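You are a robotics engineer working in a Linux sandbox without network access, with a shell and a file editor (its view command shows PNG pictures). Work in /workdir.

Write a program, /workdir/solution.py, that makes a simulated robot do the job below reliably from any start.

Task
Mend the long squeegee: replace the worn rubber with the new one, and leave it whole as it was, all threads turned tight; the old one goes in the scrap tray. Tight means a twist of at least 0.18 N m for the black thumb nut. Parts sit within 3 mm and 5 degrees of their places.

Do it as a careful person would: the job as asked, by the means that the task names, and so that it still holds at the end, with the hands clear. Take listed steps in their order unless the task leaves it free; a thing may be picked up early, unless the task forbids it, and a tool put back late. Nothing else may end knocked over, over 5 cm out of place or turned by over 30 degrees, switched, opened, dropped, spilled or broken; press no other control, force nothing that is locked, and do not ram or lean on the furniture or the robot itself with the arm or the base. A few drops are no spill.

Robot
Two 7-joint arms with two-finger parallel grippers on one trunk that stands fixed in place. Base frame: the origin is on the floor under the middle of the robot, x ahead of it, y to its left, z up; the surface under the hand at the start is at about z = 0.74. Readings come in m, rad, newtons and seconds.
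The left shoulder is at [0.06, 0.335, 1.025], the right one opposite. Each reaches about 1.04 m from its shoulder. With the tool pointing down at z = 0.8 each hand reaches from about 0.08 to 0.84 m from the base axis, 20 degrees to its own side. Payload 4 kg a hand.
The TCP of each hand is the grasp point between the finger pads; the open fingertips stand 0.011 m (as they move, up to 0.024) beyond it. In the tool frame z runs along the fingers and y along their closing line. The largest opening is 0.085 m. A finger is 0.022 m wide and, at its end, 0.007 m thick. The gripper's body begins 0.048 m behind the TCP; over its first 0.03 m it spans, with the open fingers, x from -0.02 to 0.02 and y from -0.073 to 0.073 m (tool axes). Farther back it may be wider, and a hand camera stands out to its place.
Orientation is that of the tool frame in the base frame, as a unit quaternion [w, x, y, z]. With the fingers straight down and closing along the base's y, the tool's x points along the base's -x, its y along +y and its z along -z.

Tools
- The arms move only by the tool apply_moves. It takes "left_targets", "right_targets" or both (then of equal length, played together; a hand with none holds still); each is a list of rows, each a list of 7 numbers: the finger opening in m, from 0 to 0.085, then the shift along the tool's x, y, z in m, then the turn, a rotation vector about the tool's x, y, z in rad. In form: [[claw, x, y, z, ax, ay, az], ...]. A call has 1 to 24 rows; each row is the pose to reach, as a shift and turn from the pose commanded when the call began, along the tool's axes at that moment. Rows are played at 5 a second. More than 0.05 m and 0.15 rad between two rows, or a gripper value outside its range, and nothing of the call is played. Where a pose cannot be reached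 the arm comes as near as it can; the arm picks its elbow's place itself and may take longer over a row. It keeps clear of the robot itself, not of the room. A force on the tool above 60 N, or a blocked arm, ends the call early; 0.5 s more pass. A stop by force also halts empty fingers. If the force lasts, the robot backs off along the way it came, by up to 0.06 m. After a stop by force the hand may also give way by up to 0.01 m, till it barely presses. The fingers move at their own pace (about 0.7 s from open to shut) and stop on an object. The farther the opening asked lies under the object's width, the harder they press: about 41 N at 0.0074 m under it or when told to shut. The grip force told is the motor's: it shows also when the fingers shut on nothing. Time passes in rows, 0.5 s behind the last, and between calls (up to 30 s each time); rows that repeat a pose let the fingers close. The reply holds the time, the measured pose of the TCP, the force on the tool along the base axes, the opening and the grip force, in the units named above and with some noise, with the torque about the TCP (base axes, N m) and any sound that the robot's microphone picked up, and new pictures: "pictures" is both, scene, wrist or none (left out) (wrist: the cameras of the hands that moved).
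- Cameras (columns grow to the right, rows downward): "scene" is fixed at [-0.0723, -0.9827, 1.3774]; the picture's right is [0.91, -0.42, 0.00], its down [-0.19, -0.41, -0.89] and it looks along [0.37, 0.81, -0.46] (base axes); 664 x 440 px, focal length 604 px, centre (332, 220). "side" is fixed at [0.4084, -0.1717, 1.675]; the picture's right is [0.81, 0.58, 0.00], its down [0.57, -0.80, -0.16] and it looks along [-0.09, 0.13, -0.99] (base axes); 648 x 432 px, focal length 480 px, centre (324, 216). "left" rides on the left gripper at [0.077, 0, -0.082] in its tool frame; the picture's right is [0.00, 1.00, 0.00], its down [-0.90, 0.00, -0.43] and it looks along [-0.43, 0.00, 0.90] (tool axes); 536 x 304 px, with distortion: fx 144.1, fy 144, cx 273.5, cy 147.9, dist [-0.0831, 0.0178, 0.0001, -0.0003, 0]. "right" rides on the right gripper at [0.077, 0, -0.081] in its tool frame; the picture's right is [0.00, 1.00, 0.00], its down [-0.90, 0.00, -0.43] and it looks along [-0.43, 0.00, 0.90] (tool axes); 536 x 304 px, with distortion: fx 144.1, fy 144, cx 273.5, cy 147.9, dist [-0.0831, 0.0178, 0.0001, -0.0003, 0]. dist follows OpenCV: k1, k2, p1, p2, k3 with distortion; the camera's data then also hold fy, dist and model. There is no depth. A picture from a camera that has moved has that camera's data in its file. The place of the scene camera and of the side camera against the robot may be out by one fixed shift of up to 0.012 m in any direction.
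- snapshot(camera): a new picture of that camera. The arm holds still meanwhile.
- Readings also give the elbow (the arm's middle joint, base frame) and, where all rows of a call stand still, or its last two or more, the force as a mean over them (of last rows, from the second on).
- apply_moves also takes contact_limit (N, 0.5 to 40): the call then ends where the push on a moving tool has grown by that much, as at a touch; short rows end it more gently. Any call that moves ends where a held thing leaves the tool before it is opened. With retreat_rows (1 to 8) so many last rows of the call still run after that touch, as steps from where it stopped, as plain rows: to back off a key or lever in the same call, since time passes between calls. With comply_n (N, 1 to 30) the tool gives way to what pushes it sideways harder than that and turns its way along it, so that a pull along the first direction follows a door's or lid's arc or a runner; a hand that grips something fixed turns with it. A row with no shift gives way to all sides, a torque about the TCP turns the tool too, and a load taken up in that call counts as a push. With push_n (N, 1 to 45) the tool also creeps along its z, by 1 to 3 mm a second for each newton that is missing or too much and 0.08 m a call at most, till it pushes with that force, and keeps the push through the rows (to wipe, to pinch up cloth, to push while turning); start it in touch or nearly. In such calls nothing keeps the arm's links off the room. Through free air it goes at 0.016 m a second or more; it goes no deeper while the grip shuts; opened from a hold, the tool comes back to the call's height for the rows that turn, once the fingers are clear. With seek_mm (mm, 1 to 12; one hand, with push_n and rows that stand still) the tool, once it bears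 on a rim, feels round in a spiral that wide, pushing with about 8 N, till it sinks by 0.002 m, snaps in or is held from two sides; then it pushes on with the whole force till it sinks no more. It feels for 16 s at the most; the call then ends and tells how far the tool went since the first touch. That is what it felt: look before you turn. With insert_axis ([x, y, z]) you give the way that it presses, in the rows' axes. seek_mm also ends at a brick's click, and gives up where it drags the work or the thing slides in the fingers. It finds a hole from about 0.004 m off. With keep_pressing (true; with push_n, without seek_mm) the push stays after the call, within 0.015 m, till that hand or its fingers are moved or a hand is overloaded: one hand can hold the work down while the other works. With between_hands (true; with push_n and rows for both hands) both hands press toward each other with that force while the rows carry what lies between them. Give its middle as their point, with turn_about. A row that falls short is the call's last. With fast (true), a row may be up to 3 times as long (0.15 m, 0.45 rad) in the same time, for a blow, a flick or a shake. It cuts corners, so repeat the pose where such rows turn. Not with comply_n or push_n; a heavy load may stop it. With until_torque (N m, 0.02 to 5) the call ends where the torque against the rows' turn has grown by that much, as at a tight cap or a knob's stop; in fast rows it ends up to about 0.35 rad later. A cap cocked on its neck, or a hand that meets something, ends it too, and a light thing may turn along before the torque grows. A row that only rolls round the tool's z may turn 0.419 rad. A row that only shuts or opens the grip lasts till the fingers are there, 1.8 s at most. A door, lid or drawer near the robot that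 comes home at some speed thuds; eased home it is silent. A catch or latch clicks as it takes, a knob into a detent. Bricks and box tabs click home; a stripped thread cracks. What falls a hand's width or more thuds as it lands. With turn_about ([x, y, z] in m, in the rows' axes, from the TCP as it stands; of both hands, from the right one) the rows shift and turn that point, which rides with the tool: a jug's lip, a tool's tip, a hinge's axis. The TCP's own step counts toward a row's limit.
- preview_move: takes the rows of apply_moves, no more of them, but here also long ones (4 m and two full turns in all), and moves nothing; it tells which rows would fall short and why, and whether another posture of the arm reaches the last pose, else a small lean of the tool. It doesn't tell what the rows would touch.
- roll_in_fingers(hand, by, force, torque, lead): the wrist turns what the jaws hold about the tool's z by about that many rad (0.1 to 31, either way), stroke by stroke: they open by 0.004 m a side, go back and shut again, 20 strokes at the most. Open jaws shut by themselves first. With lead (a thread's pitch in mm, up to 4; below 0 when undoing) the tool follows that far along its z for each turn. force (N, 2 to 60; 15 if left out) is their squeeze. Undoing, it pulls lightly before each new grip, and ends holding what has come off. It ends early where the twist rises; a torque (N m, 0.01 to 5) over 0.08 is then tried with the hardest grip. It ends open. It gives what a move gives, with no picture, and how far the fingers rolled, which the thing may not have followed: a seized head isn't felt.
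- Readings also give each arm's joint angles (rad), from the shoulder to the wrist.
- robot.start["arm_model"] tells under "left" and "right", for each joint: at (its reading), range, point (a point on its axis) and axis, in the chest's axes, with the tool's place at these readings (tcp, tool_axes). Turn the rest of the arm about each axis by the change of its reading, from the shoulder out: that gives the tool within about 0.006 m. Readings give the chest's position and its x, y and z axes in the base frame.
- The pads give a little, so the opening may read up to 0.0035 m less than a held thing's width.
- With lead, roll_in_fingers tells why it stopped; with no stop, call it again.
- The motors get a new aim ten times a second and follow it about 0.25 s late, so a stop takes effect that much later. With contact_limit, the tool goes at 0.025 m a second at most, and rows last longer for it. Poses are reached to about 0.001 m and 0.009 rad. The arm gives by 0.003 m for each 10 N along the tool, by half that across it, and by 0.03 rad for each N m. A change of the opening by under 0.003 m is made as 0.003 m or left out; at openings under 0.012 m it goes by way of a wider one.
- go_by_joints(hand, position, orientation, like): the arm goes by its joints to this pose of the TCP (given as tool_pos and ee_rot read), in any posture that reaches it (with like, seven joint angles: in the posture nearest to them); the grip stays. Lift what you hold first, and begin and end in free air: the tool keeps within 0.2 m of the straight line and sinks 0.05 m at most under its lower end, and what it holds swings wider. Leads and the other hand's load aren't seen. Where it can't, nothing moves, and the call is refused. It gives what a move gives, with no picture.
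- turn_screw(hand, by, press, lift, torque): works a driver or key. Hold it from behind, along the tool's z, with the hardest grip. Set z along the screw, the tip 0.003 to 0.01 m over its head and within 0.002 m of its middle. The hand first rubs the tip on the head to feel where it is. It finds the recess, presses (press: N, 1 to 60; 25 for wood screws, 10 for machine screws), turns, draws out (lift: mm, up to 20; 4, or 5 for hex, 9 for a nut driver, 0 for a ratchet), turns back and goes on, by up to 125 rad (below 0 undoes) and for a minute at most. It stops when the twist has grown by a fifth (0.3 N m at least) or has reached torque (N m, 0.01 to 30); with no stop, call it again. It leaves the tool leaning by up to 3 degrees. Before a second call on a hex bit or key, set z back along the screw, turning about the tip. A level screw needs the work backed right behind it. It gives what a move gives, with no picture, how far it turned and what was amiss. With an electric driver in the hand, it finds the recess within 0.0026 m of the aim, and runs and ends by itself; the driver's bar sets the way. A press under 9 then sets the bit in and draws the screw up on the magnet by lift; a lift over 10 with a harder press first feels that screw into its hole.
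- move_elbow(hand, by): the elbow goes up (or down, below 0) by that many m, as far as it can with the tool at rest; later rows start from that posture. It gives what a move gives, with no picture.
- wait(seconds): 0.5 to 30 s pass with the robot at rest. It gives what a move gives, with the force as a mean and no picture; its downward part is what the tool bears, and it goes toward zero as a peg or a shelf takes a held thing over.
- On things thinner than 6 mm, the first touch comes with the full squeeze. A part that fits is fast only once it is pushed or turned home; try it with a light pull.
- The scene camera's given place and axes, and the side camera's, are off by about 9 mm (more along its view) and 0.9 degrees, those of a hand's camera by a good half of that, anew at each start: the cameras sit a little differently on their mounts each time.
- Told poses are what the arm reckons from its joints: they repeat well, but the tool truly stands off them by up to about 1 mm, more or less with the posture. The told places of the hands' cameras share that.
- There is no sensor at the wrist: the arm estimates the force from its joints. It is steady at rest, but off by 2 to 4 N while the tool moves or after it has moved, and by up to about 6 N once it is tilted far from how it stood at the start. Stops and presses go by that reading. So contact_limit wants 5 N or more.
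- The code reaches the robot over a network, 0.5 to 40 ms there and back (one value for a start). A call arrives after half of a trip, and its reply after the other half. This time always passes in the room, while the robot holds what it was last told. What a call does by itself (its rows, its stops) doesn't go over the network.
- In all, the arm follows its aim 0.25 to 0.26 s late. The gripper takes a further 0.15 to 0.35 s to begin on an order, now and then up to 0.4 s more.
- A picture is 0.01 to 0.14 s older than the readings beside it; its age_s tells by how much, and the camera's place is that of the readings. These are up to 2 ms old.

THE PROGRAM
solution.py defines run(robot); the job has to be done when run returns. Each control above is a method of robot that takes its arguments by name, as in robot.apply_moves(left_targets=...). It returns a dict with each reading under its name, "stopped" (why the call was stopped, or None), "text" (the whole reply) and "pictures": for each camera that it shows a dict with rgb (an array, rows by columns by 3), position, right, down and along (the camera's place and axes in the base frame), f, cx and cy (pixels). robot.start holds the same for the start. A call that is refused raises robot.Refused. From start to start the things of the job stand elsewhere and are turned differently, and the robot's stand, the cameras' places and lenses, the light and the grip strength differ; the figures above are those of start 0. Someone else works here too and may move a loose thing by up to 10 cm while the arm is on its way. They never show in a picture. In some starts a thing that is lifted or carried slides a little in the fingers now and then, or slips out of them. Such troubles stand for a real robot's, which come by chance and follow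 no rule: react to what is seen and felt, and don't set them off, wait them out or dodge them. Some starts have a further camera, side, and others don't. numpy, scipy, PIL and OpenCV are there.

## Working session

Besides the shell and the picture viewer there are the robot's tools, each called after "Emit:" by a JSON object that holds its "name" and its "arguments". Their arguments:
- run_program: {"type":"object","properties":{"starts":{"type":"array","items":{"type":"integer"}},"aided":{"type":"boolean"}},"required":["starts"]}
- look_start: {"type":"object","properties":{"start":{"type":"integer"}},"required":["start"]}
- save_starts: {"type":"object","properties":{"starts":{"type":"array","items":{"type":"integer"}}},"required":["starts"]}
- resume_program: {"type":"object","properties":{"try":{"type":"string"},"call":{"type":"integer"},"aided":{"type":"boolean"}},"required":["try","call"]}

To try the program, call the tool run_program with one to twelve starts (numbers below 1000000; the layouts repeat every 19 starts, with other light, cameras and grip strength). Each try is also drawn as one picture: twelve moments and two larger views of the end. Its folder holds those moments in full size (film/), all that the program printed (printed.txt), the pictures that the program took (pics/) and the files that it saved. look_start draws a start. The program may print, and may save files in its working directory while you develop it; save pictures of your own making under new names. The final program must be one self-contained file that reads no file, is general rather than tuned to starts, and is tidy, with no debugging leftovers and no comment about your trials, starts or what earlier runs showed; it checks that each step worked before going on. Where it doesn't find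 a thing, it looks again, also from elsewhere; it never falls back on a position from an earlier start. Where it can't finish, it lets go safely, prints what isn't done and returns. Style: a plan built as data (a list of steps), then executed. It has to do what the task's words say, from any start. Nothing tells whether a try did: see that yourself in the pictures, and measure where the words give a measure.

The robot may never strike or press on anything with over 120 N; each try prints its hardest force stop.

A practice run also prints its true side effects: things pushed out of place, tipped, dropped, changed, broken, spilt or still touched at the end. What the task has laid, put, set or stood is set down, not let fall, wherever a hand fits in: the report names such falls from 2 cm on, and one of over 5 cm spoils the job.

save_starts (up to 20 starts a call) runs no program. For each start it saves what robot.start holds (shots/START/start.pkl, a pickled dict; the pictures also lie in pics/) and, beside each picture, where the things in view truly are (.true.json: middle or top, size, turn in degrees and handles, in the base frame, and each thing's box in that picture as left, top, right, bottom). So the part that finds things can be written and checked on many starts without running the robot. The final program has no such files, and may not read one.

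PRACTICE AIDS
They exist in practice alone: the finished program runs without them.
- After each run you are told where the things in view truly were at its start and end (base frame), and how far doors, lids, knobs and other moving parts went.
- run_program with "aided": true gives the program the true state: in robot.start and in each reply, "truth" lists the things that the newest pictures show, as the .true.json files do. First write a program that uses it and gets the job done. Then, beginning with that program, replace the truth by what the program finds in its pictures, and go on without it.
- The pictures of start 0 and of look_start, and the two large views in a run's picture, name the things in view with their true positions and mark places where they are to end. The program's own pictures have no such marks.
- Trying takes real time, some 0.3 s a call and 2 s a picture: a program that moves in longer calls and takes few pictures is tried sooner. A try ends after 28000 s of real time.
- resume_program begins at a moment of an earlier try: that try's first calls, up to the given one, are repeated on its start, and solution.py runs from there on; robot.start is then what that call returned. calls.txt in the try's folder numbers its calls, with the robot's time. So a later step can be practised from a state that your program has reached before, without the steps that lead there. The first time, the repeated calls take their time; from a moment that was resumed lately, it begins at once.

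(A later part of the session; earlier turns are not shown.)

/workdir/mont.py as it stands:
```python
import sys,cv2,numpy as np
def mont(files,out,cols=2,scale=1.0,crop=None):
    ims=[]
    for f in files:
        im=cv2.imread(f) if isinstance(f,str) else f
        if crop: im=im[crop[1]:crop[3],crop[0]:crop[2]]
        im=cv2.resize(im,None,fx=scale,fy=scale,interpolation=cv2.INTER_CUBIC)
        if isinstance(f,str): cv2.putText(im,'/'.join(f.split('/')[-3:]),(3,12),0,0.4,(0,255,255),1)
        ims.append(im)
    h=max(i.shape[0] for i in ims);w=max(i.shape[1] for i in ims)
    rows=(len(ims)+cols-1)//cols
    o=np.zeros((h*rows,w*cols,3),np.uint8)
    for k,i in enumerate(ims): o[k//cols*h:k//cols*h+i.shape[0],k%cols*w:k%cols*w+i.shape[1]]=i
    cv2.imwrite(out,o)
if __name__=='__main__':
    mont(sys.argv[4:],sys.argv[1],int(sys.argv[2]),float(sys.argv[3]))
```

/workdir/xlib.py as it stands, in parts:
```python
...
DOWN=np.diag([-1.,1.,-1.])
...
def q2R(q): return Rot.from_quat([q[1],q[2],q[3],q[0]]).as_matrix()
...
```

Emit:
{"name": "run_program", "arguments": {"starts": [0,2,9,14,16,5], "aided": true}}

```text
start 0: the program ran to its end; ended at 347 s after 116 calls; force stops 0; side effects: sq rubber is still touched; picture: runs/007_start0/film.png
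truly, at the start (base frame, m): new rubber middle [0.341, 0.087, 0.744], turned -96.0 degrees; clamp bar middle [0.48, -0.06, 0.775], turned -90.0 degrees; black thumb nut middle [0.48, 0.01, 0.786], turned -90.0 degrees; black thumb nut middle [0.48, -0.06, 0.786], turned -90.0 degrees; black thumb nut middle [0.48, -0.13, 0.786], turned -90.0 degrees; worn rubber middle [0.469, -0.06, 0.766], turned -90.0 degrees; scrap top [0.334, -0.181, 0.744], turned -93.0 degrees; long squeegee middle [0.513, -0.06, 0.768], turned -90.0 degrees; squeegee leaflet middle [0.692, -0.059, 0.873], turned -87.0 degrees; scrap tray middle [0.334, -0.181, 0.752], turned -93.0 degrees; green bundle middle [0.465, -0.4, 0.748], turned 0.0 degrees; yellow mesh panel middle [0.515, 0.313, 0.75], turned 0.0 degrees; red frame clip middle [0.374, 0.315, 0.748], turned -90.0 degrees; orange bundle middle [0.465, -0.475, 0.748], turned 0.0 degrees; red frame clip middle [0.306, 0.315, 0.748], turned -90.0 degrees; red frame clip middle [0.374, 0.375, 0.748], turned -90.0 degrees
truly, at the end (base frame, m): new rubber middle [0.47, -0.06, 0.797], turned -90.0 degrees; clamp bar middle [0.539, -0.06, 0.777], turned -90.0 degrees; black thumb nut middle [0.55, -0.236, 0.747], turned 71.0 degrees; black thumb nut middle [0.506, -0.236, 0.747], turned 70.0 degrees; black thumb nut middle [0.46, -0.235, 0.747], turned 74.0 degrees; worn rubber middle [0.335, -0.181, 0.748], turned -93.0 degrees; scrap top [0.334, -0.181, 0.744], turned -93.0 degrees; long squeegee middle [0.513, -0.06, 0.768], turned -90.0 degrees; scrap tray middle [0.334, -0.181, 0.752], turned -93.0 degrees; squeegee leaflet middle [0.692, -0.059, 0.873], turned -87.0 degrees; corner pin middle [0.335, 0.513, 0.76], turned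 -90.0 degrees; corner pin middle [0.335, 0.469, 0.76], turned -90.0 degrees; red frame clip middle [0.374, 0.375, 0.748], turned -90.0 degrees; red frame clip middle [0.306, 0.375, 0.748], turned -90.0 degrees; red frame clip middle [0.374, 0.315, 0.748], turned -90.0 degrees; red frame clip middle [0.306, 0.315, 0.748], turned -90.0 degrees
0.052 stop None
   TRUE [('new r', [0.47, -0.06, 0.797], -90.0, 0), ('clamp', [0.539, -0.06, 0.777], -90.0, 0), ('black', [0.55, -0.236, 0.747], 71.0, 0), ('black', [0.506, -0.236, 0.747], 70.0, 0), ('black', [0.46, -0.235, 0.747], 74.0, 0), ('worn ', [0.335, -0.181, 0.748], -93.0, 0), ('long ', [0.513, -0.06, 0.768], -90.0, 0), ('scrap', [0.334, -0.181, 0.752], -93.0, 0)]
real 555.3935980796814
........................................................................................................................................................................................................................................................................................................................................................................................................................................................................................................................................................................................................................................................................................................................................................................................................................................................................................................................................................................................................................................................................................................................................................................................................................................................................................................................................................................................................................................................................................................................................................................................................................................................................................................................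............................................................................................................................................................................................................................................................................................................................................................................................................................................................

start 2: the program ran to its end; ended at 342 s after 116 calls; force stops 0; side effects: sq holder was pushed out of place; sq rubber is still touched; picture: runs/007_start2/film.png
truly, at the start (base frame, m): new rubber middle [0.358, 0.095, 0.744], turned 2.0 degrees; clamp bar middle [0.43, -0.11, 0.775], turned -90.0 degrees; black thumb nut middle [0.43, -0.04, 0.786], turned -90.0 degrees; black thumb nut middle [0.43, -0.11, 0.786], turned -90.0 degrees; black thumb nut middle [0.43, -0.18, 0.786], turned -90.0 degrees; worn rubber middle [0.419, -0.11, 0.766], turned -90.0 degrees; scrap top [0.267, -0.195, 0.744], turned -94.0 degrees; green bundle middle [0.415, -0.45, 0.748], turned 0.0 degrees; long squeegee middle [0.463, -0.11, 0.768], turned -90.0 degrees; yellow mesh panel middle [0.465, 0.263, 0.75], turned 0.0 degrees; orange bundle middle [0.415, -0.525, 0.748], turned 0.0 degrees; red frame clip middle [0.324, 0.265, 0.748], turned -90.0 degrees; squeegee leaflet middle [0.706, -0.136, 0.873], turned -86.0 degrees; red frame clip middle [0.256, 0.265, 0.748], turned -90.0 degrees; red frame clip middle [0.324, 0.325, 0.748], turned -90.0 degrees; white sample box left back ear middle [0.503, -0.607, 0.741], turned to 0.0 degrees (shut 90.0, open 0.0)
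truly, at the end (base frame, m): new rubber middle [0.42, -0.11, 0.797], turned -90.0 degrees; clamp bar middle [0.488, -0.11, 0.785], turned -90.0 degrees; black thumb nut middle [0.5, -0.284, 0.747], turned 77.0 degrees; black thumb nut middle [0.456, -0.285, 0.747], turned 74.0 degrees; black thumb nut middle [0.488, -0.18, 0.796], turned -90.0 degrees; worn rubber middle [0.477, -0.11, 0.776], turned -90.0 degrees; scrap top [0.268, -0.195, 0.744], turned -94.0 degrees; long squeegee middle [0.521, -0.11, 0.779], turned -90.0 degrees; scrap tray middle [0.268, -0.195, 0.752], turned -94.0 degrees; corner pin middle [0.285, 0.463, 0.76], turned -90.0 degrees; corner pin middle [0.285, 0.419, 0.76], turned -90.0 degrees; squeegee leaflet middle [0.706, -0.136, 0.873], turned -86.0 degrees; long frame bar middle [0.457, 0.64, 0.75], turned 0.0 degrees; short frame bar middle [0.307, 0.7, 0.75], turned -90.0 degrees; red frame clip middle [0.324, 0.325, 0.748], turned -90.0 degrees; long frame bar middle [0.457, 0.692, 0.75], turned 0.0 degrees
truly, parts that move: white sample box left back ear turns from 90 (shut) to 0 (open) degrees: 0 at the start, 0 to 0 on the way, 0 at the end
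 [0.5, -0.284, 0.747], 77.0, 0), ('black', [0.456, -0.285, 0.747], 74.0, 0), ('black', [0.488, -0.18, 0.796], -90.0, 0), ('worn ', [0.477, -0.11, 0.776], -90.0, 0), ('long ', [0.521, -0.11, 0.779], -90.0, 0), ('scrap', [0.268, -0.195, 0.752], -94.0, 0), ('long ', [0.457, 0.64, 0.75], 0.0, 0), ('short', [0.307, 0.7, 0.75], -90.0, 0), ('long ', [0.457, 0.692, 0.75], 0.0, 0)]
real 444.2057509422302
.................................................................................................................................................................................................................................................................................................................................................................................................................................................................................................................................................................................................................................................................................................................................................................................................................................................................................................................................................................................................................................................................................................................................................................................................................................................................................................................................................................................................................................................................................................................................................................................................................................................................................................................................................................................................................................................................................................................................................................................................................................................................................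...................................................................................................

start 9: the program ran to its end; ended at 366 s after 116 calls; force stops 0; side effects: sq rubber is still touched; picture: runs/007_start9/film.png
truly, at the start (base frame, m): new rubber middle [0.37, 0.104, 0.744], turned 97.0 degrees; clamp bar middle [0.53, -0.01, 0.775], turned -90.0 degrees; black thumb nut middle [0.53, 0.06, 0.786], turned -90.0 degrees; black thumb nut middle [0.53, -0.01, 0.786], turned -90.0 degrees; black thumb nut middle [0.53, -0.08, 0.786], turned -90.0 degrees; worn rubber middle [0.519, -0.01, 0.766], turned -90.0 degrees; scrap top [0.396, -0.14, 0.744], turned -90.0 degrees; scrap tray middle [0.396, -0.14, 0.752], turned -90.0 degrees; green bundle middle [0.515, -0.35, 0.748], turned 0.0 degrees; long squeegee middle [0.563, -0.01, 0.768], turned -90.0 degrees; orange bundle middle [0.515, -0.425, 0.748], turned 0.0 degrees; red frame clip middle [0.424, 0.365, 0.748], turned -90.0 degrees; squeegee leaflet middle [0.748, 0.02, 0.873], turned -84.0 degrees; red frame clip middle [0.356, 0.365, 0.748], turned -90.0 degrees; white sample box left side middle [0.515, -0.507, 0.741], turned to 0.0 degrees (shut 90.0, open 0.0); yellow mesh panel middle [0.565, 0.363, 0.75], turned 0.0 degrees
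truly, at the end (base frame, m): new rubber middle [0.519, -0.011, 0.798], turned -90.0 degrees; clamp bar middle [0.588, -0.011, 0.777], turned -90.0 degrees; black thumb nut middle [0.6, -0.185, 0.747], turned 69.0 degrees; black thumb nut middle [0.555, -0.185, 0.747], turned 69.0 degrees; black thumb nut middle [0.51, -0.185, 0.747], turned 69.0 degrees; worn rubber middle [0.396, -0.14, 0.748], turned -90.0 degrees; scrap top [0.396, -0.14, 0.744], turned -90.0 degrees; long squeegee middle [0.563, -0.01, 0.768], turned -90.0 degrees; scrap tray middle [0.396, -0.14, 0.752], turned -90.0 degrees; squeegee leaflet middle [0.748, 0.02, 0.873], turned -84.0 degrees; corner pin middle [0.385, 0.519, 0.76], turned -90.0 degrees; corner pin middle [0.385, 0.563, 0.76], turned -90.0 degrees; red frame clip middle [0.356, 0.425, 0.748], turned -90.0 degrees; red frame clip middle [0.424, 0.425, 0.748], turned -90.0 degrees; red frame clip middle [0.356, 0.365, 0.748], turned -90.0 degrees; red frame clip middle [0.424, 0.365, 0.748], turned -90.0 degrees
truly, parts that move: white sample box left side turns from 90 (shut) to 0 (open) degrees: 0 at the start, 0 to 0 on the way, 0 at the end
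2.515 stop None
   TRUE [('new r', [0.519, -0.011, 0.798], -90.0, 0), ('clamp', [0.588, -0.011, 0.777], -90.0, 0), ('black', [0.6, -0.185, 0.747], 69.0, 0), ('black', [0.555, -0.185, 0.747], 69.0, 0), ('black', [0.51, -0.185, 0.747], 69.0, 0), ('worn ', [0.396, -0.14, 0.748], -90.0, 0), ('long ', [0.563, -0.01, 0.768], -90.0, 0), ('scrap', [0.396, -0.14, 0.752], -90.0, 0)]
real 565.9999330043793
.................................................................................................................................................................................................................................................................................................................................................................................................................................................................................................................................................................................................................................................................................................................................................................................................................................................................................................................................................................................................................................................................................................................................................................................................................................................................................................................................................................................................................................................................................................................................................................................................................................................................................................................................................................................................................................................................................................................................................................................................................................................................................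...................................................................................................

start 14: the program ran to its end; ended at 355 s after 116 calls; force stops 0; side effects: sq rubber is still touched; picture: runs/007_start14/film.png
truly, at the start (base frame, m): new rubber middle [0.327, 0.255, 0.744], turned -97.0 degrees; clamp bar middle [0.43, 0.09, 0.775], turned -90.0 degrees; black thumb nut middle [0.43, 0.16, 0.786], turned -90.0 degrees; black thumb nut middle [0.43, 0.09, 0.786], turned -90.0 degrees; black thumb nut middle [0.43, 0.02, 0.786], turned -90.0 degrees; worn rubber middle [0.419, 0.09, 0.766], turned -90.0 degrees; scrap top [0.289, -0.034, 0.744], turned -102.0 degrees; yellow mesh panel middle [0.465, 0.463, 0.75], turned 0.0 degrees; red frame clip middle [0.324, 0.465, 0.748], turned -90.0 degrees; red frame clip middle [0.324, 0.525, 0.748], turned -90.0 degrees; scrap tray middle [0.289, -0.034, 0.752], turned -102.0 degrees; red frame clip middle [0.256, 0.465, 0.748], turned -90.0 degrees; long squeegee middle [0.463, 0.09, 0.768], turned -90.0 degrees; red frame clip middle [0.256, 0.525, 0.748], turned -90.0 degrees; green bundle middle [0.415, -0.25, 0.748], turned 0.0 degrees; corner pin middle [0.285, 0.619, 0.76], turned -90.0 degrees
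truly, at the end (base frame, m): new rubber middle [0.419, 0.09, 0.797], turned -90.0 degrees; clamp bar middle [0.488, 0.09, 0.777], turned -90.0 degrees; black thumb nut middle [0.5, -0.085, 0.747], turned 70.0 degrees; black thumb nut middle [0.456, -0.085, 0.747], turned 69.0 degrees; black thumb nut middle [0.409, -0.085, 0.747], turned 69.0 degrees; worn rubber middle [0.289, -0.034, 0.748], turned -102.0 degrees; scrap top [0.289, -0.034, 0.744], turned -102.0 degrees; long squeegee middle [0.463, 0.09, 0.768], turned -90.0 degrees; scrap tray middle [0.289, -0.034, 0.752], turned -102.0 degrees; red frame clip middle [0.324, 0.525, 0.748], turned -90.0 degrees; red frame clip middle [0.324, 0.465, 0.748], turned -90.0 degrees; corner pin middle [0.285, 0.619, 0.76], turned -90.0 degrees; red frame clip middle [0.256, 0.525, 0.748], turned -90.0 degrees; red frame clip middle [0.256, 0.465, 0.748], turned -90.0 degrees; yellow mesh panel middle [0.465, 0.463, 0.75], turned 0.0 degrees; corner pin middle [0.285, 0.663, 0.76], turned -90.0 degrees
0.024 stop None
   TRUE [('new r', [0.419, 0.09, 0.797], -90.0, 0), ('clamp', [0.488, 0.09, 0.777], -90.0, 0), ('black', [0.5, -0.085, 0.747], 70.0, 0), ('black', [0.456, -0.085, 0.747], 69.0, 0), ('black', [0.409, -0.085, 0.747], 69.0, 0), ('worn ', [0.289, -0.034, 0.748], -102.0, 0), ('long ', [0.463, 0.09, 0.768], -90.0, 0), ('scrap', [0.289, -0.034, 0.752], -102.0, 0)]
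real 568.7627284526825
....................................................................................................................................................................................................................................................................................................................................................................................................................................................................................................................................................................................................................................................................................................................................................................................................................................................................................................................................................................................................................................................................................................................................................................................................................................................................................................................................................................................................................................................................................................................................................................................................................................................................................................................................................................................................................................................................................................................................................................................................................................................................................................................................................................................

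start 16: the program ran to its end; ended at 354 s after 116 calls; force stops 0; side effects: sq rubber is still touched; picture: runs/007_start16/film.png
truly, at the start (base frame, m): new rubber middle [0.453, 0.161, 0.744], turned 166.0 degrees; clamp bar middle [0.48, -0.06, 0.775], turned -90.0 degrees; black thumb nut middle [0.48, 0.01, 0.786], turned -90.0 degrees; black thumb nut middle [0.48, -0.06, 0.786], turned -90.0 degrees; black thumb nut middle [0.48, -0.13, 0.786], turned -90.0 degrees; worn rubber middle [0.469, -0.06, 0.766], turned -90.0 degrees; scrap top [0.336, -0.141, 0.744], turned -102.0 degrees; green bundle middle [0.465, -0.4, 0.748], turned 0.0 degrees; orange bundle middle [0.465, -0.475, 0.748], turned 0.0 degrees; yellow mesh panel middle [0.515, 0.313, 0.75], turned 0.0 degrees; long squeegee middle [0.513, -0.06, 0.768], turned -90.0 degrees; squeegee leaflet middle [0.733, -0.027, 0.873], turned -97.0 degrees; red frame clip middle [0.374, 0.315, 0.748], turned -90.0 degrees; white sample box left back ear middle [0.553, -0.557, 0.741], turned to 0.0 degrees (shut 90.0, open 0.0); white sample box left side middle [0.466, -0.557, 0.741], turned to 0.0 degrees (shut 90.0, open 0.0); scrap tray middle [0.336, -0.141, 0.752], turned -102.0 degrees
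truly, at the end (base frame, m): new rubber middle [0.471, -0.06, 0.796], turned -90.0 degrees; clamp bar middle [0.539, -0.06, 0.777], turned -90.0 degrees; black thumb nut middle [0.55, -0.234, 0.747], turned 70.0 degrees; black thumb nut middle [0.505, -0.236, 0.747], turned 69.0 degrees; black thumb nut middle [0.46, -0.235, 0.747], turned 69.0 degrees; worn rubber middle [0.336, -0.141, 0.748], turned -102.0 degrees; scrap top [0.336, -0.141, 0.744], turned -102.0 degrees; long squeegee middle [0.513, -0.06, 0.768], turned -90.0 degrees; scrap tray middle [0.336, -0.141, 0.752], turned -102.0 degrees; corner pin middle [0.335, 0.513, 0.76], turned -90.0 degrees; corner pin middle [0.335, 0.469, 0.76], turned -90.0 degrees; squeegee leaflet middle [0.733, -0.027, 0.873], turned -97.0 degrees; red frame clip middle [0.374, 0.375, 0.748], turned -90.0 degrees; red frame clip middle [0.306, 0.375, 0.748], turned -90.0 degrees; red frame clip middle [0.374, 0.315, 0.748], turned -90.0 degrees; red frame clip middle [0.306, 0.315, 0.748], turned -90.0 degrees
truly, parts that move: white sample box left back ear turns from 90 (shut) to 0 (open) degrees: 0 at the start, 0 to 0 on the way, 0 at the end; white sample box left side turns from 90 (shut) to 0 (open) degrees: 0 at the start, 0 to 0 on the way, 0 at the end
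17 stop None
   TRUE [('new r', [0.471, -0.06, 0.796], -90.0, 0), ('clamp', [0.539, -0.06, 0.777], -90.0, 0), ('black', [0.55, -0.234, 0.747], 70.0, 0), ('black', [0.505, -0.236, 0.747], 69.0, 0), ('black', [0.46, -0.235, 0.747], 69.0, 0), ('worn ', [0.336, -0.141, 0.748], -102.0, 0), ('long ', [0.513, -0.06, 0.768], -90.0, 0), ('scrap', [0.336, -0.141, 0.752], -102.0, 0)]
real 581.0048677921295
.................................................................................................................................................................................................................................................................................................................................................................................................................................................................................................................................................................................................................................................................................................................................................................................................................................................................................................................................................................................................................................................................................................................................................................................................................................................................................................................................................................................................................................................................................................................................................................................................................................................................................................................................................................................................................................................................................................................................................................................................................................................................................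...................................................................................................

start 5: the program ran to its end; ended at 357 s after 116 calls; force stops 0; side effects: sq rubber is still touched; picture: runs/007_start5/film.png
truly, at the start (base frame, m): new rubber middle [0.381, 0.149, 0.744], turned 96.0 degrees; clamp bar middle [0.48, -0.06, 0.775], turned -90.0 degrees; black thumb nut middle [0.48, 0.01, 0.786], turned -90.0 degrees; black thumb nut middle [0.48, -0.06, 0.786], turned -90.0 degrees; black thumb nut middle [0.48, -0.13, 0.786], turned -90.0 degrees; worn rubber middle [0.469, -0.06, 0.766], turned -90.0 degrees; scrap top [0.359, -0.159, 0.744], turned -84.0 degrees; red frame clip middle [0.374, 0.315, 0.748], turned -90.0 degrees; green bundle middle [0.465, -0.4, 0.748], turned 0.0 degrees; yellow mesh panel middle [0.515, 0.313, 0.75], turned 0.0 degrees; red frame clip middle [0.306, 0.315, 0.748], turned -90.0 degrees; scrap tray middle [0.359, -0.159, 0.752], turned -84.0 degrees; red frame clip middle [0.374, 0.375, 0.748], turned -90.0 degrees; long squeegee middle [0.513, -0.06, 0.768], turned -90.0 degrees; orange bundle middle [0.465, -0.475, 0.748], turned 0.0 degrees; red frame clip middle [0.306, 0.375, 0.748], turned -90.0 degrees
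truly, at the end (base frame, m): new rubber middle [0.469, -0.063, 0.796], turned -90.0 degrees; clamp bar middle [0.537, -0.06, 0.777], turned -90.0 degrees; black thumb nut middle [0.55, -0.237, 0.747], turned 70.0 degrees; black thumb nut middle [0.504, -0.236, 0.747], turned 69.0 degrees; black thumb nut middle [0.459, -0.236, 0.747], turned 69.0 degrees; worn rubber middle [0.359, -0.16, 0.748], turned -84.0 degrees; scrap top [0.359, -0.159, 0.744], turned -84.0 degrees; long squeegee middle [0.512, -0.06, 0.768], turned -90.0 degrees; scrap tray middle [0.359, -0.159, 0.752], turned -84.0 degrees; corner pin middle [0.335, 0.513, 0.76], turned -90.0 degrees; corner pin middle [0.335, 0.469, 0.76], turned -90.0 degrees; squeegee leaflet middle [0.737, -0.031, 0.873], turned -82.0 degrees; red frame clip middle [0.374, 0.375, 0.748], turned -90.0 degrees; red frame clip middle [0.306, 0.375, 0.748], turned -90.0 degrees; red frame clip middle [0.374, 0.315, 0.748], turned -90.0 degrees; red frame clip middle [0.306, 0.315, 0.748], turned -90.0 degrees
truly, parts that move: white sample box left side turns from 90 (shut) to 0 (open) degrees: 0 at the start, 0 to 0 on the way, 0 at the end
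723 stop None
   TRUE [('new r', [0.469, -0.063, 0.796], -90.0, 0), ('clamp', [0.537, -0.06, 0.777], -90.0, 0), ('black', [0.55, -0.237, 0.747], 70.0, 0), ('black', [0.504, -0.236, 0.747], 69.0, 0), ('black', [0.459, -0.236, 0.747], 69.0, 0), ('worn ', [0.359, -0.16, 0.748], -84.0, 0), ('long ', [0.512, -0.06, 0.768], -90.0, 0), ('scrap', [0.359, -0.159, 0.752], -84.0, 0)]
real 562.2607750892639
.................................................................................................................................................................................................................................................................................................................................................................................................................................................................................................................................................................................................................................................................................................................................................................................................................................................................................................................................................................................................................................................................................................................................................................................................................................................................................................................................................................................................................................................................................................................................................................................................................................................................................................................................................................................................................................................................................................................................................................................................................................................................................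...................................................................................................
```

```bash
cd /workdir; grep -E 'wall|real' runs/007*/printed.txt; grep -v '^\.\.\.' runs/007_start0/printed.txt | sed 's/ p \[\(.*\)\] e \[/ \1 e [/; s/ q7 [-0-9.]* stop None//; s/the force on the tool.*//' | cut -c1-300
```

```text
runs/007_start0/printed.txt:wall 1798949126.3381755
runs/007_start0/printed.txt:real 555.3935980796814
runs/007_start14/printed.txt:wall 1798949109.9320338
runs/007_start14/printed.txt:real 568.7627284526825
runs/007_start16/printed.txt:wall 1798949124.96387
runs/007_start16/printed.txt:real 581.0048677921295
runs/007_start2/printed.txt:wall 1798949110.1325412
runs/007_start2/printed.txt:real 444.2057509422302
runs/007_start5/printed.txt:wall 1798949110.262978
runs/007_start5/printed.txt:real 562.2607750892639
runs/007_start9/printed.txt:wall 1798949110.238622
runs/007_start9/printed.txt:real 565.9999330043793
wall 1798949126.3381755
lift t 95.8 0.48, -0.1294, 0.822 e [50.2 -0.1 -0. ] F [-0.4, 1.9, -0.6] Tz -0.02 w 0.0248 g 41.2
parked t 101.0 0.4609, -0.2348, 0.7637 e [ 0.1  0.2 -0.1] F [-0.1, 1.4, 3.6] Tz 0.01 w 0.0248 g 40.4 q7 1.852 stop stopped in row 9 (right hand): 
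lift t 190.5 0.4803, -0.0602, 0.8221 e [50.1 -0.2  0.2] F [0.2, 0.8, 1.1] Tz -0.07 w 0.0243 g 40.8
parked t 195.4 0.5052, -0.2348, 0.7643 e [-0.1  0.2 -0. ] F [0.0, 1.1, 3.0] Tz -0.01 w 0.0243 g 40.6 q7 2.012 stop stopped in row 8 (right hand): 
lift t 285.6 0.4798, 0.0102, 0.8219 e [50.1 -0.2 -0.4] F [0.4, 0.7, 2.4] Tz 0.03 w 0.0248 g 41.1
parked t 290.7 0.5501, -0.2349, 0.7634 e [ 0.2 -0.   0.1] F [-1.7, 0.4, 0.6] Tz 0.06 w 0.0243 g 40.6 q7 2.108 stop stopped in row 9 (right hand): 
   TRUE [('new r', [0.341, 0.087, 0.744], -96.0, 0), ('clamp', [0.48, -0.06, 0.775], -90.0, 0), ('black', [0.55, -0.236, 0.747], 71.0, 0), ('black', [0.506, -0.236, 0.747], 70.0, 0), ('black', [0.46, -0.235, 0.747], 74.0, 0), ('worn ', [0.469, -0.06, 0.766], -90.0, 0), ('long ', [0.513, -0.06, 0.768
bargrip t 298.1 0.4798, -0.0603, 0.7943 e [-90.2   0.2  -0. ] F [0.3, -0.3, 2.7] Tz 0.04 w 0.0221 g 41.1
barup t 300.9 0.4802, -0.0597, 0.8152 e [-90.2   0.2  -0.1] F [-3.3, 0.7, 0.2] Tz 0.0 w 0.0221 g 40.8
   TRUE [('new r', [0.341, 0.087, 0.744], -96.0, 0), ('clamp', [0.481, -0.06, 0.796], -90.0, 0), ('worn ', [0.47, -0.06, 0.766], -90.0, 0), ('long ', [0.513, -0.06, 0.768], -90.0, 0)]
bar on handle t 306.1 0.5387, -0.0593, 0.7961 e [-90.1   0.2  -0. ] F [-0.3, 0.4, 2.0] Tz 0.01 w 0.0221 g 40.5 q7 0.518 stop stopped in row 13 (right hand): 
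   TRUE [('new r', [0.341, 0.087, 0.744], -96.0, 0), ('clamp', [0.539, -0.06, 0.777], -90.0, 0), ('worn ', [0.47, -0.06, 0.766], -90.0, 0), ('long ', [0.513, -0.06, 0.768], -90.0, 0)]
worn down t 311.8 0.4689, -0.06, 0.7845 e [-90.1   0.1  -0.1] F [0.3, 1.2, 2.5] Tz 0.02 w 0.0584 g 0.1
worngrip t 313.4 0.469, -0.06, 0.7849 e [-90.1   0.2  -0. ] F [-1.1, 2.2, 4.7] Tz 0.04 w 0.044 g 40.1
wornup t 317.0 0.4694, -0.0604, 0.8146 e [-90.1  -0.2   0. ] F [-1.9, 1.5, 0.2] Tz 0.04 w 0.044 g 40.2
   TRUE [('new r', [0.341, 0.087, 0.744], -96.0, 0), ('clamp', [0.539, -0.06, 0.777], -90.0, 0), ('worn ', [0.47, -0.061, 0.796], -90.0, 0), ('long ', [0.513, -0.06, 0.768], -90.0, 0)]
{'name': 'scrap tray', 'centre': [0.334, -0.181, 0.752], 'size': [0.245, 0.09, 0.025], 'yaw': -93.0, 'tilt': 0, 'foot_top_z': [0.74, 0.765]}
in tray t 322.6 0.334, -0.1806, 0.7672 e [-92.9   0.2  -0. ] F [-1.2, -1.1, 2.1] Tz 0.09 w 0.044 g 39.6 q7 0.072 stop stopped in row 7 (right hand): 
   TRUE [('new r', [0.341, 0.087, 0.744], -96.0, 0), ('clamp', [0.539, -0.06, 0.777], -90.0, 0), ('worn ', [0.335, -0.181, 0.748], -93.0, 0), ('long ', [0.513, -0.06, 0.768], -90.0, 0), ('scrap', [0.334, -0.181, 0.752], -93.0, 0)]
new t 336.8 0.3405, 0.0868, 0.8496 e [-95.8   0.    0. ] F [-2.7, 1.3, 0.8] Tz 0.04 w 0.0605 g 0.0
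{'name': 'new rubber', 'centre': [0.341, 0.087, 0.744], 'size': [0.2, 0.046, 0.009], 'yaw': -96.0, 'tilt': 0, 'foot_top_z': [0.74, 0.749]}
new down t 340.2 0.3407, 0.0867, 0.7613 e [-95.8  -0.2   0. ] F [1.0, 2.7, 3.8] Tz 0.12 w 0.0605 g 0.0
newgrip t 341.8 0.3412, 0.0863, 0.7624 e [-95.8   0.1   0.1] F [-1.5, 2.0, 3.4] Tz 0.05 w 0.044 g 40.2
newup t 344.5 0.3409, 0.0871, 0.8199 e [-95.9  -0.1   0.1] F [1.6, 2.9, 2.0] Tz 0.07 w 0.044 g 40.6
   TRUE [('new r', [0.47, -0.06, 0.797], -90.0, 0), ('clamp', [0.539, -0.06, 0.777], -90.0, 0), ('black', [0.55, -0.236, 0.747], 71.0, 0), ('black', [0.506, -0.236, 0.747], 70.0, 0), ('black', [0.46, -0.235, 0.747], 74.0, 0), ('worn ', [0.335, -0.181, 0.748], -93.0, 0), ('long ', [0.513, -0.06, 0.76
real 555.3935980796814
```

```bash
cd /workdir; grep -v '^\.\.\.' runs/007_start2/printed.txt | head -8| cut -c1-330; sed -n 1,30p runs/007_start2/calls.txt | tr '\n' ';'; grep -h -E 'lift|parked' runs/007_start{9,14,16,5}/printed.txt | cut -c1-130; ls runs/007_start2
```

```text
wall 1798949110.1325412
lift t 90.4 p [0.3782, -0.1689, 0.8243] e [7.3 0.1 0.1] F [0.0, -0.7, -0.8] Tz 0.04 w 0.0 g 34.8 q7 1.782 stop None
parked t 95.3 p [0.3714, -0.2842, 0.7639] e [-11.8   0.    0.1] F [-0.3, -0.7, 0.0] Tz -0.05 w 0.0 g 34.7 q7 1.553 stop stopped in row 10 (right hand): the force on the tool changed by as much as was asked; the commanded pose now lies on the row's line, as far along as the tool got
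lift t 183.1 p [0.4295, -0.1098, 0.8222] e [50.1 -0.1 -0. ] F [-0.1, -0.5, -2.6] Tz -0.21 w 0.0249 g 43.1 q7 2.463 stop None
parked t 188.4 p [0.4551, -0.2852, 0.7639] e [ 0.2 -0.1 -0.1] F [1.7, -0.1, 1.6] Tz 0.04 w 0.0249 g 43.0 q7 1.915 stop stopped in row 9 (right hand): the force on the tool changed by as much as was asked; the commanded pose now lies on the row's line, as far along as the tool got
lift t 278.3 p [0.4302, -0.0394, 0.8225] e [49.9  0.1  0.2] F [0.4, 0.1, 1.2] Tz -0.27 w 0.0252 g 42.5 q7 2.403 stop None
parked t 283.4 p [0.4999, -0.2845, 0.7644] e [0.2 0.2 0. ] F [-1.0, -0.4, -0.4] Tz 0.08 w 0.0252 g 42.6 q7 2.011 stop stopped in row 8 (right hand): the force on the tool changed by as much as was asked; the commanded pose now lies on the row's line, as far along as the tool got
   TRUE [('new r', [0.358, 0.095, 0.744], 2.0, 0), ('clamp', [0.43, -0.11, 0.775], -90.0, 0), ('black', [0.5, -0.284, 0.747], 77.0, 0), ('black', [0.456, -0.285, 0.747], 74.0, 0), ('black', [0.431, -0.18, 0.786], -90.0, 0), ('worn ', [0.419, -0.11, 0.766], -90.0, 0), ('long ', [0.463, -0.11, 0.768], -90.0, 0), ('long ', [0.457, 
1 4.5 s apply_moves;2 6.8 s apply_moves;3 8.5 s apply_moves;4 10.8 s apply_moves;5 11.5 s apply_moves;6 12.2 s apply_moves;7 14.0 s apply_moves;8 15.3 s apply_moves;9 16.6 s apply_moves;10 23.0 s apply_moves;11 27.9 s apply_moves;12 34.1 s apply_moves;13 38.9 s apply_moves;14 45.3 s apply_moves;15 50.0 s apply_moves;16 56.4 s apply_moves;17 61.3 s apply_moves;18 67.7 s apply_moves;19 72.5 s apply_moves;20 79.0 s apply_moves;21 83.8 s apply_moves;22 89.5 s apply_moves;23 90.4 s apply_moves;24 91.9 s apply_moves;25 92.8 s apply_moves;26 95.3 s apply_moves;27 96.6 s apply_moves;28 97.8 s apply_moves;29 102.1 s apply_moves;30 106.4 s apply_moves;lift t 98.7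 p [0.5301, -0.0802, 0.8219] e [50.2 -0.2 -0.1] F [0.7, -0.6, -0.3] Tz 0.0 w 0.024 g 39.1 q7 2.66 stop None
parked t 103.7 p [0.5103, -0.185, 0.7638] e [-0.2  0.   0.1] F [1.8, 0.4, 1.4] Tz 0.07 w 0.024 g 38.8 q7 1.803 stop stopped in row
lift t 197.9 p [0.5298, -0.0099, 0.8218] e [50.1 -0.2  0.2] F [0.5, -1.0, 0.8] Tz -0.03 w 0.024 g 38.6 q7 2.658 stop None
parked t 203.2 p [0.5552, -0.1852, 0.7637] e [-0.3 -0.  -0.1] F [-0.8, -1.4, 2.1] Tz -0.08 w 0.024 g 38.5 q7 1.946 stop stopped in
lift t 296.8 p [0.5296, 0.06, 0.8215] e [50.2 -0.3  0. ] F [1.4, -1.8, -0.6] Tz -0.19 w 0.024 g 38.7 q7 2.723 stop None
parked t 301.9 p [0.6, -0.185, 0.7639] e [ 0.1 -0.1 -0. ] F [1.1, 0.1, 0.9] Tz 0.02 w 0.024 g 39.3 q7 2.15 stop stopped in row 9 (
lift t 96.0 p [0.4304, 0.0194, 0.8223] e [50.1  0.1  0. ] F [0.0, 1.2, -1.6] Tz -0.19 w 0.024 g 37.4 q7 2.519 stop None
parked t 101.1 p [0.4099, -0.0847, 0.7643] e [ 0.3  0.2 -0.1] F [-0.1, -0.6, 3.1] Tz -0.19 w 0.024 g 37.5 q7 1.674 stop stopped in
lift t 192.6 p [0.4302, 0.0904, 0.822] e [49.9 -0.1  0.2] F [-0.6, -1.2, 0.4] Tz -0.19 w 0.024 g 38.3 q7 2.457 stop None
parked t 197.6 p [0.4559, -0.0849, 0.7639] e [ 0.1  0.  -0.1] F [-0.5, 0.3, 2.9] Tz -0.28 w 0.024 g 38.0 q7 1.686 stop stopped in 
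lift t 292.9 p [0.4304, 0.1598, 0.8227] e [50.1  0.1  0.2] F [1.4, 1.4, 0.3] Tz -0.39 w 0.0243 g 38.0 q7 2.552 stop None
parked t 297.9 p [0.5001, -0.085, 0.764] e [-0.2 -0.1  0.1] F [-0.7, 0.3, 0.4] Tz -0.14 w 0.0243 g 37.5 q7 1.874 stop stopped in r
lift t 96.8 p [0.4805, -0.1304, 0.8221] e [50.1  0.  -0.1] F [-0.7, -2.1, -0.4] Tz -0.16 w 0.0239 g 40.8 q7 2.644 stop None
parked t 101.8 p [0.4603, -0.2349, 0.7652] e [ 0.1 -0.1 -0.1] F [-1.2, -1.1, 0.2] Tz 0.15 w 0.0239 g 40.8 q7 1.862 stop stopped in
lift t 191.9 p [0.4802, -0.0602, 0.8219] e [49.8  0.2  0.1] F [-1.2, -2.3, 0.2] Tz -0.15 w 0.0239 g 41.0 q7 2.531 stop None
parked t 197.1 p [0.5052, -0.2357, 0.7649] e [ 0.1 -0.1  0.2] F [-0.4, -2.7, 1.1] Tz 0.25 w 0.0239 g 40.8 q7 1.908 stop stopped in
lift t 288.6 p [0.4805, 0.0096, 0.8224] e [49.7  0.3 -0. ] F [-1.9, -1.8, -1.8] Tz -0.07 w 0.0245 g 40.9 q7 2.508 stop None
parked t 293.6 p [0.5504, -0.2341, 0.7655] e [0.  0.  0.1] F [-0.3, -2.5, -0.2] Tz 0.07 w 0.0245 g 40.6 q7 2.016 stop stopped in r
lift t 96.0 p [0.4801, -0.1298, 0.8222] e [49.9 -0.1  0.2] F [-2.4, 0.6, 0.5] Tz 0.01 w 0.0239 g 38.1 q7 2.625 stop None
parked t 101.0 p [0.4598, -0.2349, 0.7648] e [0.  0.  0.1] F [-0.3, -0.4, 1.6] Tz -0.06 w 0.0239 g 37.9 q7 1.84 stop stopped in ro
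lift t 189.6 p [0.4802, -0.0603, 0.8226] e [50.  -0.4 -0.3] F [-0.5, 1.3, -0.5] Tz -0.04 w 0.0239 g 37.9 q7 2.599 stop None
parked t 194.4 p [0.5051, -0.2343, 0.7649] e [-0.1 -0.1  0.2] F [-0.6, -0.4, 1.4] Tz 0.09 w 0.0239 g 37.8 q7 1.997 stop stopped in
lift t 285.5 p [0.4791, 0.009, 0.8219] e [50.2  0.  -0.1] F [0.9, -0.8, 1.4] Tz -0.11 w 0.0239 g 38.2 q7 2.51 stop None
parked t 292.0 p [0.5503, -0.2352, 0.7656] e [ 0.1  0.1 -0.2] F [0.7, 0.4, 1.6] Tz 0.13 w 0.0239 g 38.3 q7 2.014 stop stopped in r
calls.txt
film
film.png
log.pkl
pics
printed.txt
solution.py
```

View /workdir/runs/007_start2/film.png

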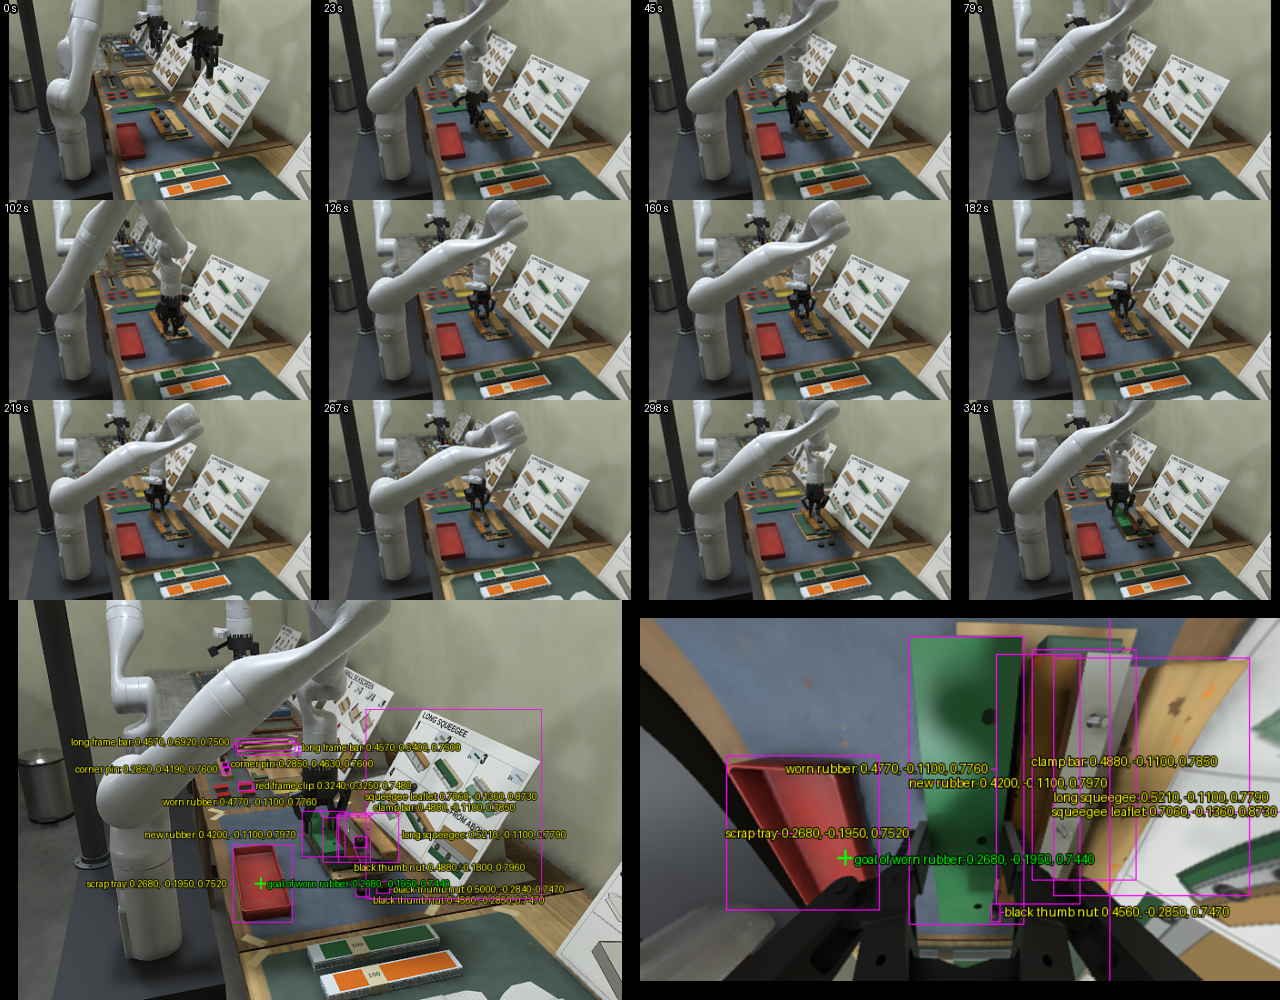

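```bash
cd /workdir; python3 -c "
import pickle,numpy as np
from xlib import *
for s in range(19):
    d=pickle.load(open(f'shots/{s}/start.pkl','rb')); print(s,d['right_joint angles'],d['right_elbow'],d['left_joint angles'])
for s in (2,):
  L=pickle.load(open(f'runs/007_start{s}/log.pkl','rb'))
  for tag,r in L[:11]:
    print(tag,r['clock'],r['right_tool_pos'],np.round(Rot.from_matrix(q2R(r['right_ee_rot'])@DOWN.T).as_euler('zxy',degrees=True)),r['right_joint angles'],r['stopped'],{k:v for k,v in r.items() if not k.startswith(('left_','right_','chest','clock','pict','truth','stopped'))})
"
```

```text
0 [-0.405, 0.56, -1.018, 1.545, 0.485, 1.314, 2.47] [0.2579, -0.4239, 1.3838] [0.08, 0.593, -0.592, 1.309, 0.328, 1.335, 2.473]
1 [-0.639, 0.342, -1.302, 1.557, 0.332, 1.494, 2.468] [0.163, -0.4188, 1.4228] [-0.148, 0.506, -0.679, 1.491, 0.325, 1.26, 2.569]
2 [0.71, 0.476, 1.229, 1.447, -0.449, 1.525, -2.641] [0.2171, -0.2081, 1.3959] [0.325, 0.412, -0.379, 1.344, 0.154, 1.414, 2.44]
3 [1.958, -0.644, 1.309, 1.67, 0.62, 1.646, 2.487] [0.1632, -0.5551, 1.3651] [0.229, 0.354, -0.436, 1.309, 0.147, 1.511, 2.492]
4 [-0.429, 0.539, -1.126, 1.374, 0.483, 1.522, 2.482] [0.248, -0.4261, 1.389] [-0.066, 0.326, -0.372, 1.442, 0.119, 1.395, 2.833]
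5 [-0.648, 0.567, -1.349, 1.457, 0.552, 1.546, 2.468] [0.23, -0.4709, 1.3829] [-0.063, 0.297, -0.646, 1.545, 0.18, 1.36, 2.539]
6 [-0.586, 0.609, -1.363, 1.433, 0.595, 1.566, 2.407] [0.2509, -0.469, 1.373] [0.166, 0.326, -0.459, 1.389, 0.143, 1.457, 2.52]
7 [-0.209, 0.515, -0.852, 1.339, 0.38, 1.456, 2.519] [0.2572, -0.379, 1.3931] [0.108, 0.279, -0.466, 1.386, 0.126, 1.504, 2.574]
8 [-0.522, 0.599, -1.187, 1.562, 0.562, 1.367, 2.419] [0.2572, -0.4539, 1.376] [-0.131, 0.501, -0.675, 1.452, 0.316, 1.299, 2.571]
9 [-0.382, 0.576, -1.084, 1.436, 0.508, 1.429, 2.438] [0.265, -0.4221, 1.381] [0.106, 0.339, -0.536, 1.436, 0.173, 1.412, 2.498]
10 [-0.325, 0.269, -0.887, 1.559, 0.209, 1.412, 2.564] [0.159, -0.3711, 1.4321] [-0.258, 0.415, -1.054, 1.459, 0.36, 1.473, 2.351]
11 [-0.56, 0.574, -1.112, 1.456, 0.513, 1.426, 2.583] [0.245, -0.4559, 1.3811] [-0.035, 0.284, -0.628, 1.419, 0.164, 1.494, 2.553]
12 [-0.602, 0.607, -1.37, 1.438, 0.595, 1.566, 2.41] [0.2479, -0.4721, 1.3741] [-0.168, 0.394, -0.539, 1.548, 0.208, 1.258, 2.738]
13 [-0.829, 0.641, -1.541, 1.587, 0.641, 1.541, 2.414] [0.2182, -0.5192, 1.3659] [0.009, 0.581, -0.646, 1.358, 0.349, 1.314, 2.478]
14 [0.639, 0.271, -0.126, 1.415, 0.033, 1.457, 2.377] [0.1531, -0.2681, 1.431] [0.562, 0.284, 0.871, 1.684, -0.227, 1.279, -2.787]
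15 [-0.658, 0.524, -1.318, 1.421, 0.506, 1.576, 2.52] [0.2162, -0.463, 1.3921] [-0.045, 0.278, -0.63, 1.424, 0.161, 1.494, 2.564]
16 [-0.567, 0.688, -1.1, 1.414, 0.611, 1.405, 2.609] [0.2771, -0.4791, 1.3528] [0.012, 0.581, -0.654, 1.333, 0.351, 1.342, 2.475]
17 [-0.572, 0.686, -1.112, 1.403, 0.613, 1.421, 2.608] [0.2761, -0.48, 1.354] [0.005, 0.581, -0.682, 1.304, 0.361, 1.379, 2.47]
18 [-0.522, 0.387, -1.246, 1.552, 0.368, 1.468, 2.4] [0.188, -0.4149, 1.4169] [0.113, 0.34, -0.538, 1.405, 0.173, 1.443, 2.494]
survey 6.8 [0.3702, -0.1099, 0.99] [ 0.  0. -0.] [1.597, 0.763, 1.733, 1.815, -0.752, 1.501, -2.883] None {"right joints allow a turn about the tool's z of": [0.524, -6.283]}
cal 8.5 [0.4599, -0.1106, 0.8294] [ 0.  0. -0.] [1.244, 1.031, 1.368, 1.81, -1.073, 1.276, -2.707] None {"right joints allow a turn about the tool's z of": [0.349, -6.283]}
cal 10.8 [0.4488, -0.1216, 0.8258] [-34.  -0.   0.] [1.196, 1.621, 2.049, 1.861, -1.475, 2.042, -3.058] None {'right hand out of reach, approached as far as the arm can': 'row 5 (row 5: joint 6, 7 at its end (1 is at the shoulder); short by 0.001 m and 0.052 rad)', "right joints allow a turn about the tool's z of": [0.0, -6.109]}
cal 11.5 [0.4488, -0.1215, 0.8261] [-34.  -0.   0.] [1.196, 1.62, 2.047, 1.861, -1.475, 2.042, -3.056] None {'right hand out of reach, approached as far as the arm can': 'row 1 (row 1: joint 6, 7 at its end (1 is at the shoulder); short by 0.003 m and 0.14 rad)', "right joints allow a turn about the tool's z of": [0.0, -6.109]}
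cal 12.2 [0.4488, -0.1215, 0.8261] [-35.  -0.   0.] [1.196, 1.62, 2.047, 1.861, -1.475, 2.042, -3.065] None {'right hand out of reach, approached as far as the arm can': 'row 1 (row 1: joint 6, 7 at its end (1 is at the shoulder); short by 0.002 m and 0.14 rad)', "right joints allow a turn about the tool's z of": [0.0, -6.109]}
cal 14.0 [0.4305, -0.1167, 0.9045] [ 3. -0.  0.] [1.321, 1.225, 1.866, 1.815, -1.154, 1.758, -2.503] None {"right joints allow a turn about the tool's z of": [0.524, -6.283]}
overnut 15.3 [0.3709, -0.1501, 0.833] [ 9. -0. -0.] [1.395, 1.302, 1.813, 2.126, -1.213, 1.625, -2.21] None {"right joints allow a turn about the tool's z of": [0.873, -6.283]}
nutlift 90.4 [0.3782, -0.1689, 0.8243] [7. 0. 0.] [-0.307, 0.874, -1.227, 2.086, 1.03, 0.998, 1.782] None {"right joints allow a turn about the tool's z of": [6.283, -1.571]}
parked 97.8 [0.4086, -0.2852, 0.8294] [ 0.  0. -0.] [-0.679, 0.902, -1.297, 2.1, 1.056, 1.049, 1.96] None {"right joints allow a turn about the tool's z of": [6.283, -1.222]}
overnut 106.4 [0.43, -0.1097, 0.8298] [70. -0.  0.] [0.56, 0.569, 0.037, 1.868, -0.03, 0.705, -2.426] None {"right joints allow a turn about the tool's z of": [1.571, -6.283]}
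nutlift 183.1 [0.4295, -0.1098, 0.8222] [50. -0. -0.] [-0.194, 1.117, -1.382, 1.85, 1.169, 1.285, 2.463] None {"right joints allow a turn about the tool's z of": [6.283, -0.698]}
```

```bash
cd /workdir; cat > ld.py <<'E'
import pickle,numpy as np,cv2
from mont import mont
def load(run): return pickle.load(open(f'runs/{run}/log.pkl','rb'))
def bgr(r,tag=''):
    im=r['pictures']['right']['rgb'][...,::-1].copy(); return im
def lab(im,t):
    im=im.copy(); cv2.putText(im,t,(3,12),0,0.45,(0,255,255),1); return im
E
python3 -c "
from ld import *
L=load('007_start0'); print([(i,t) for i,(t,r) in enumerate(L)])
ims=[lab(cv2.resize(bgr(L[i][1])[0:270,170:380],None,fx=2.3,fy=2.3,interpolation=cv2.INTER_CUBIC),L[i][0]) for i in (15,16,17,19,21,24,25,32)]
mont(ims,'v/a.png',4)
"
```

```text
[(0, 'survey'), (1, 'cal'), (2, 'cal'), (3, 'cal'), (4, 'cal'), (5, 'cal'), (6, 'overnut'), (7, 'nutlift'), (8, 'parked'), (9, 'overnut'), (10, 'nutlift'), (11, 'parked'), (12, 'overnut'), (13, 'nutlift'), (14, 'parked'), (15, 'bar'), (16, 'barheld0'), (17, 'barheld1'), (18, 'barheld2'), (19, 'worn'), (20, 'wornheld0'), (21, 'wornheld1'), (22, 'tray'), (23, 'intray'), (24, 'studs'), (25, 'studs'), (26, 'studs'), (27, 'studs'), (28, 'new'), (29, 'new'), (30, 'newheld0'), (31, 'newheld1'), (32, 'newheld2'), (33, 'newheld3')]
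```

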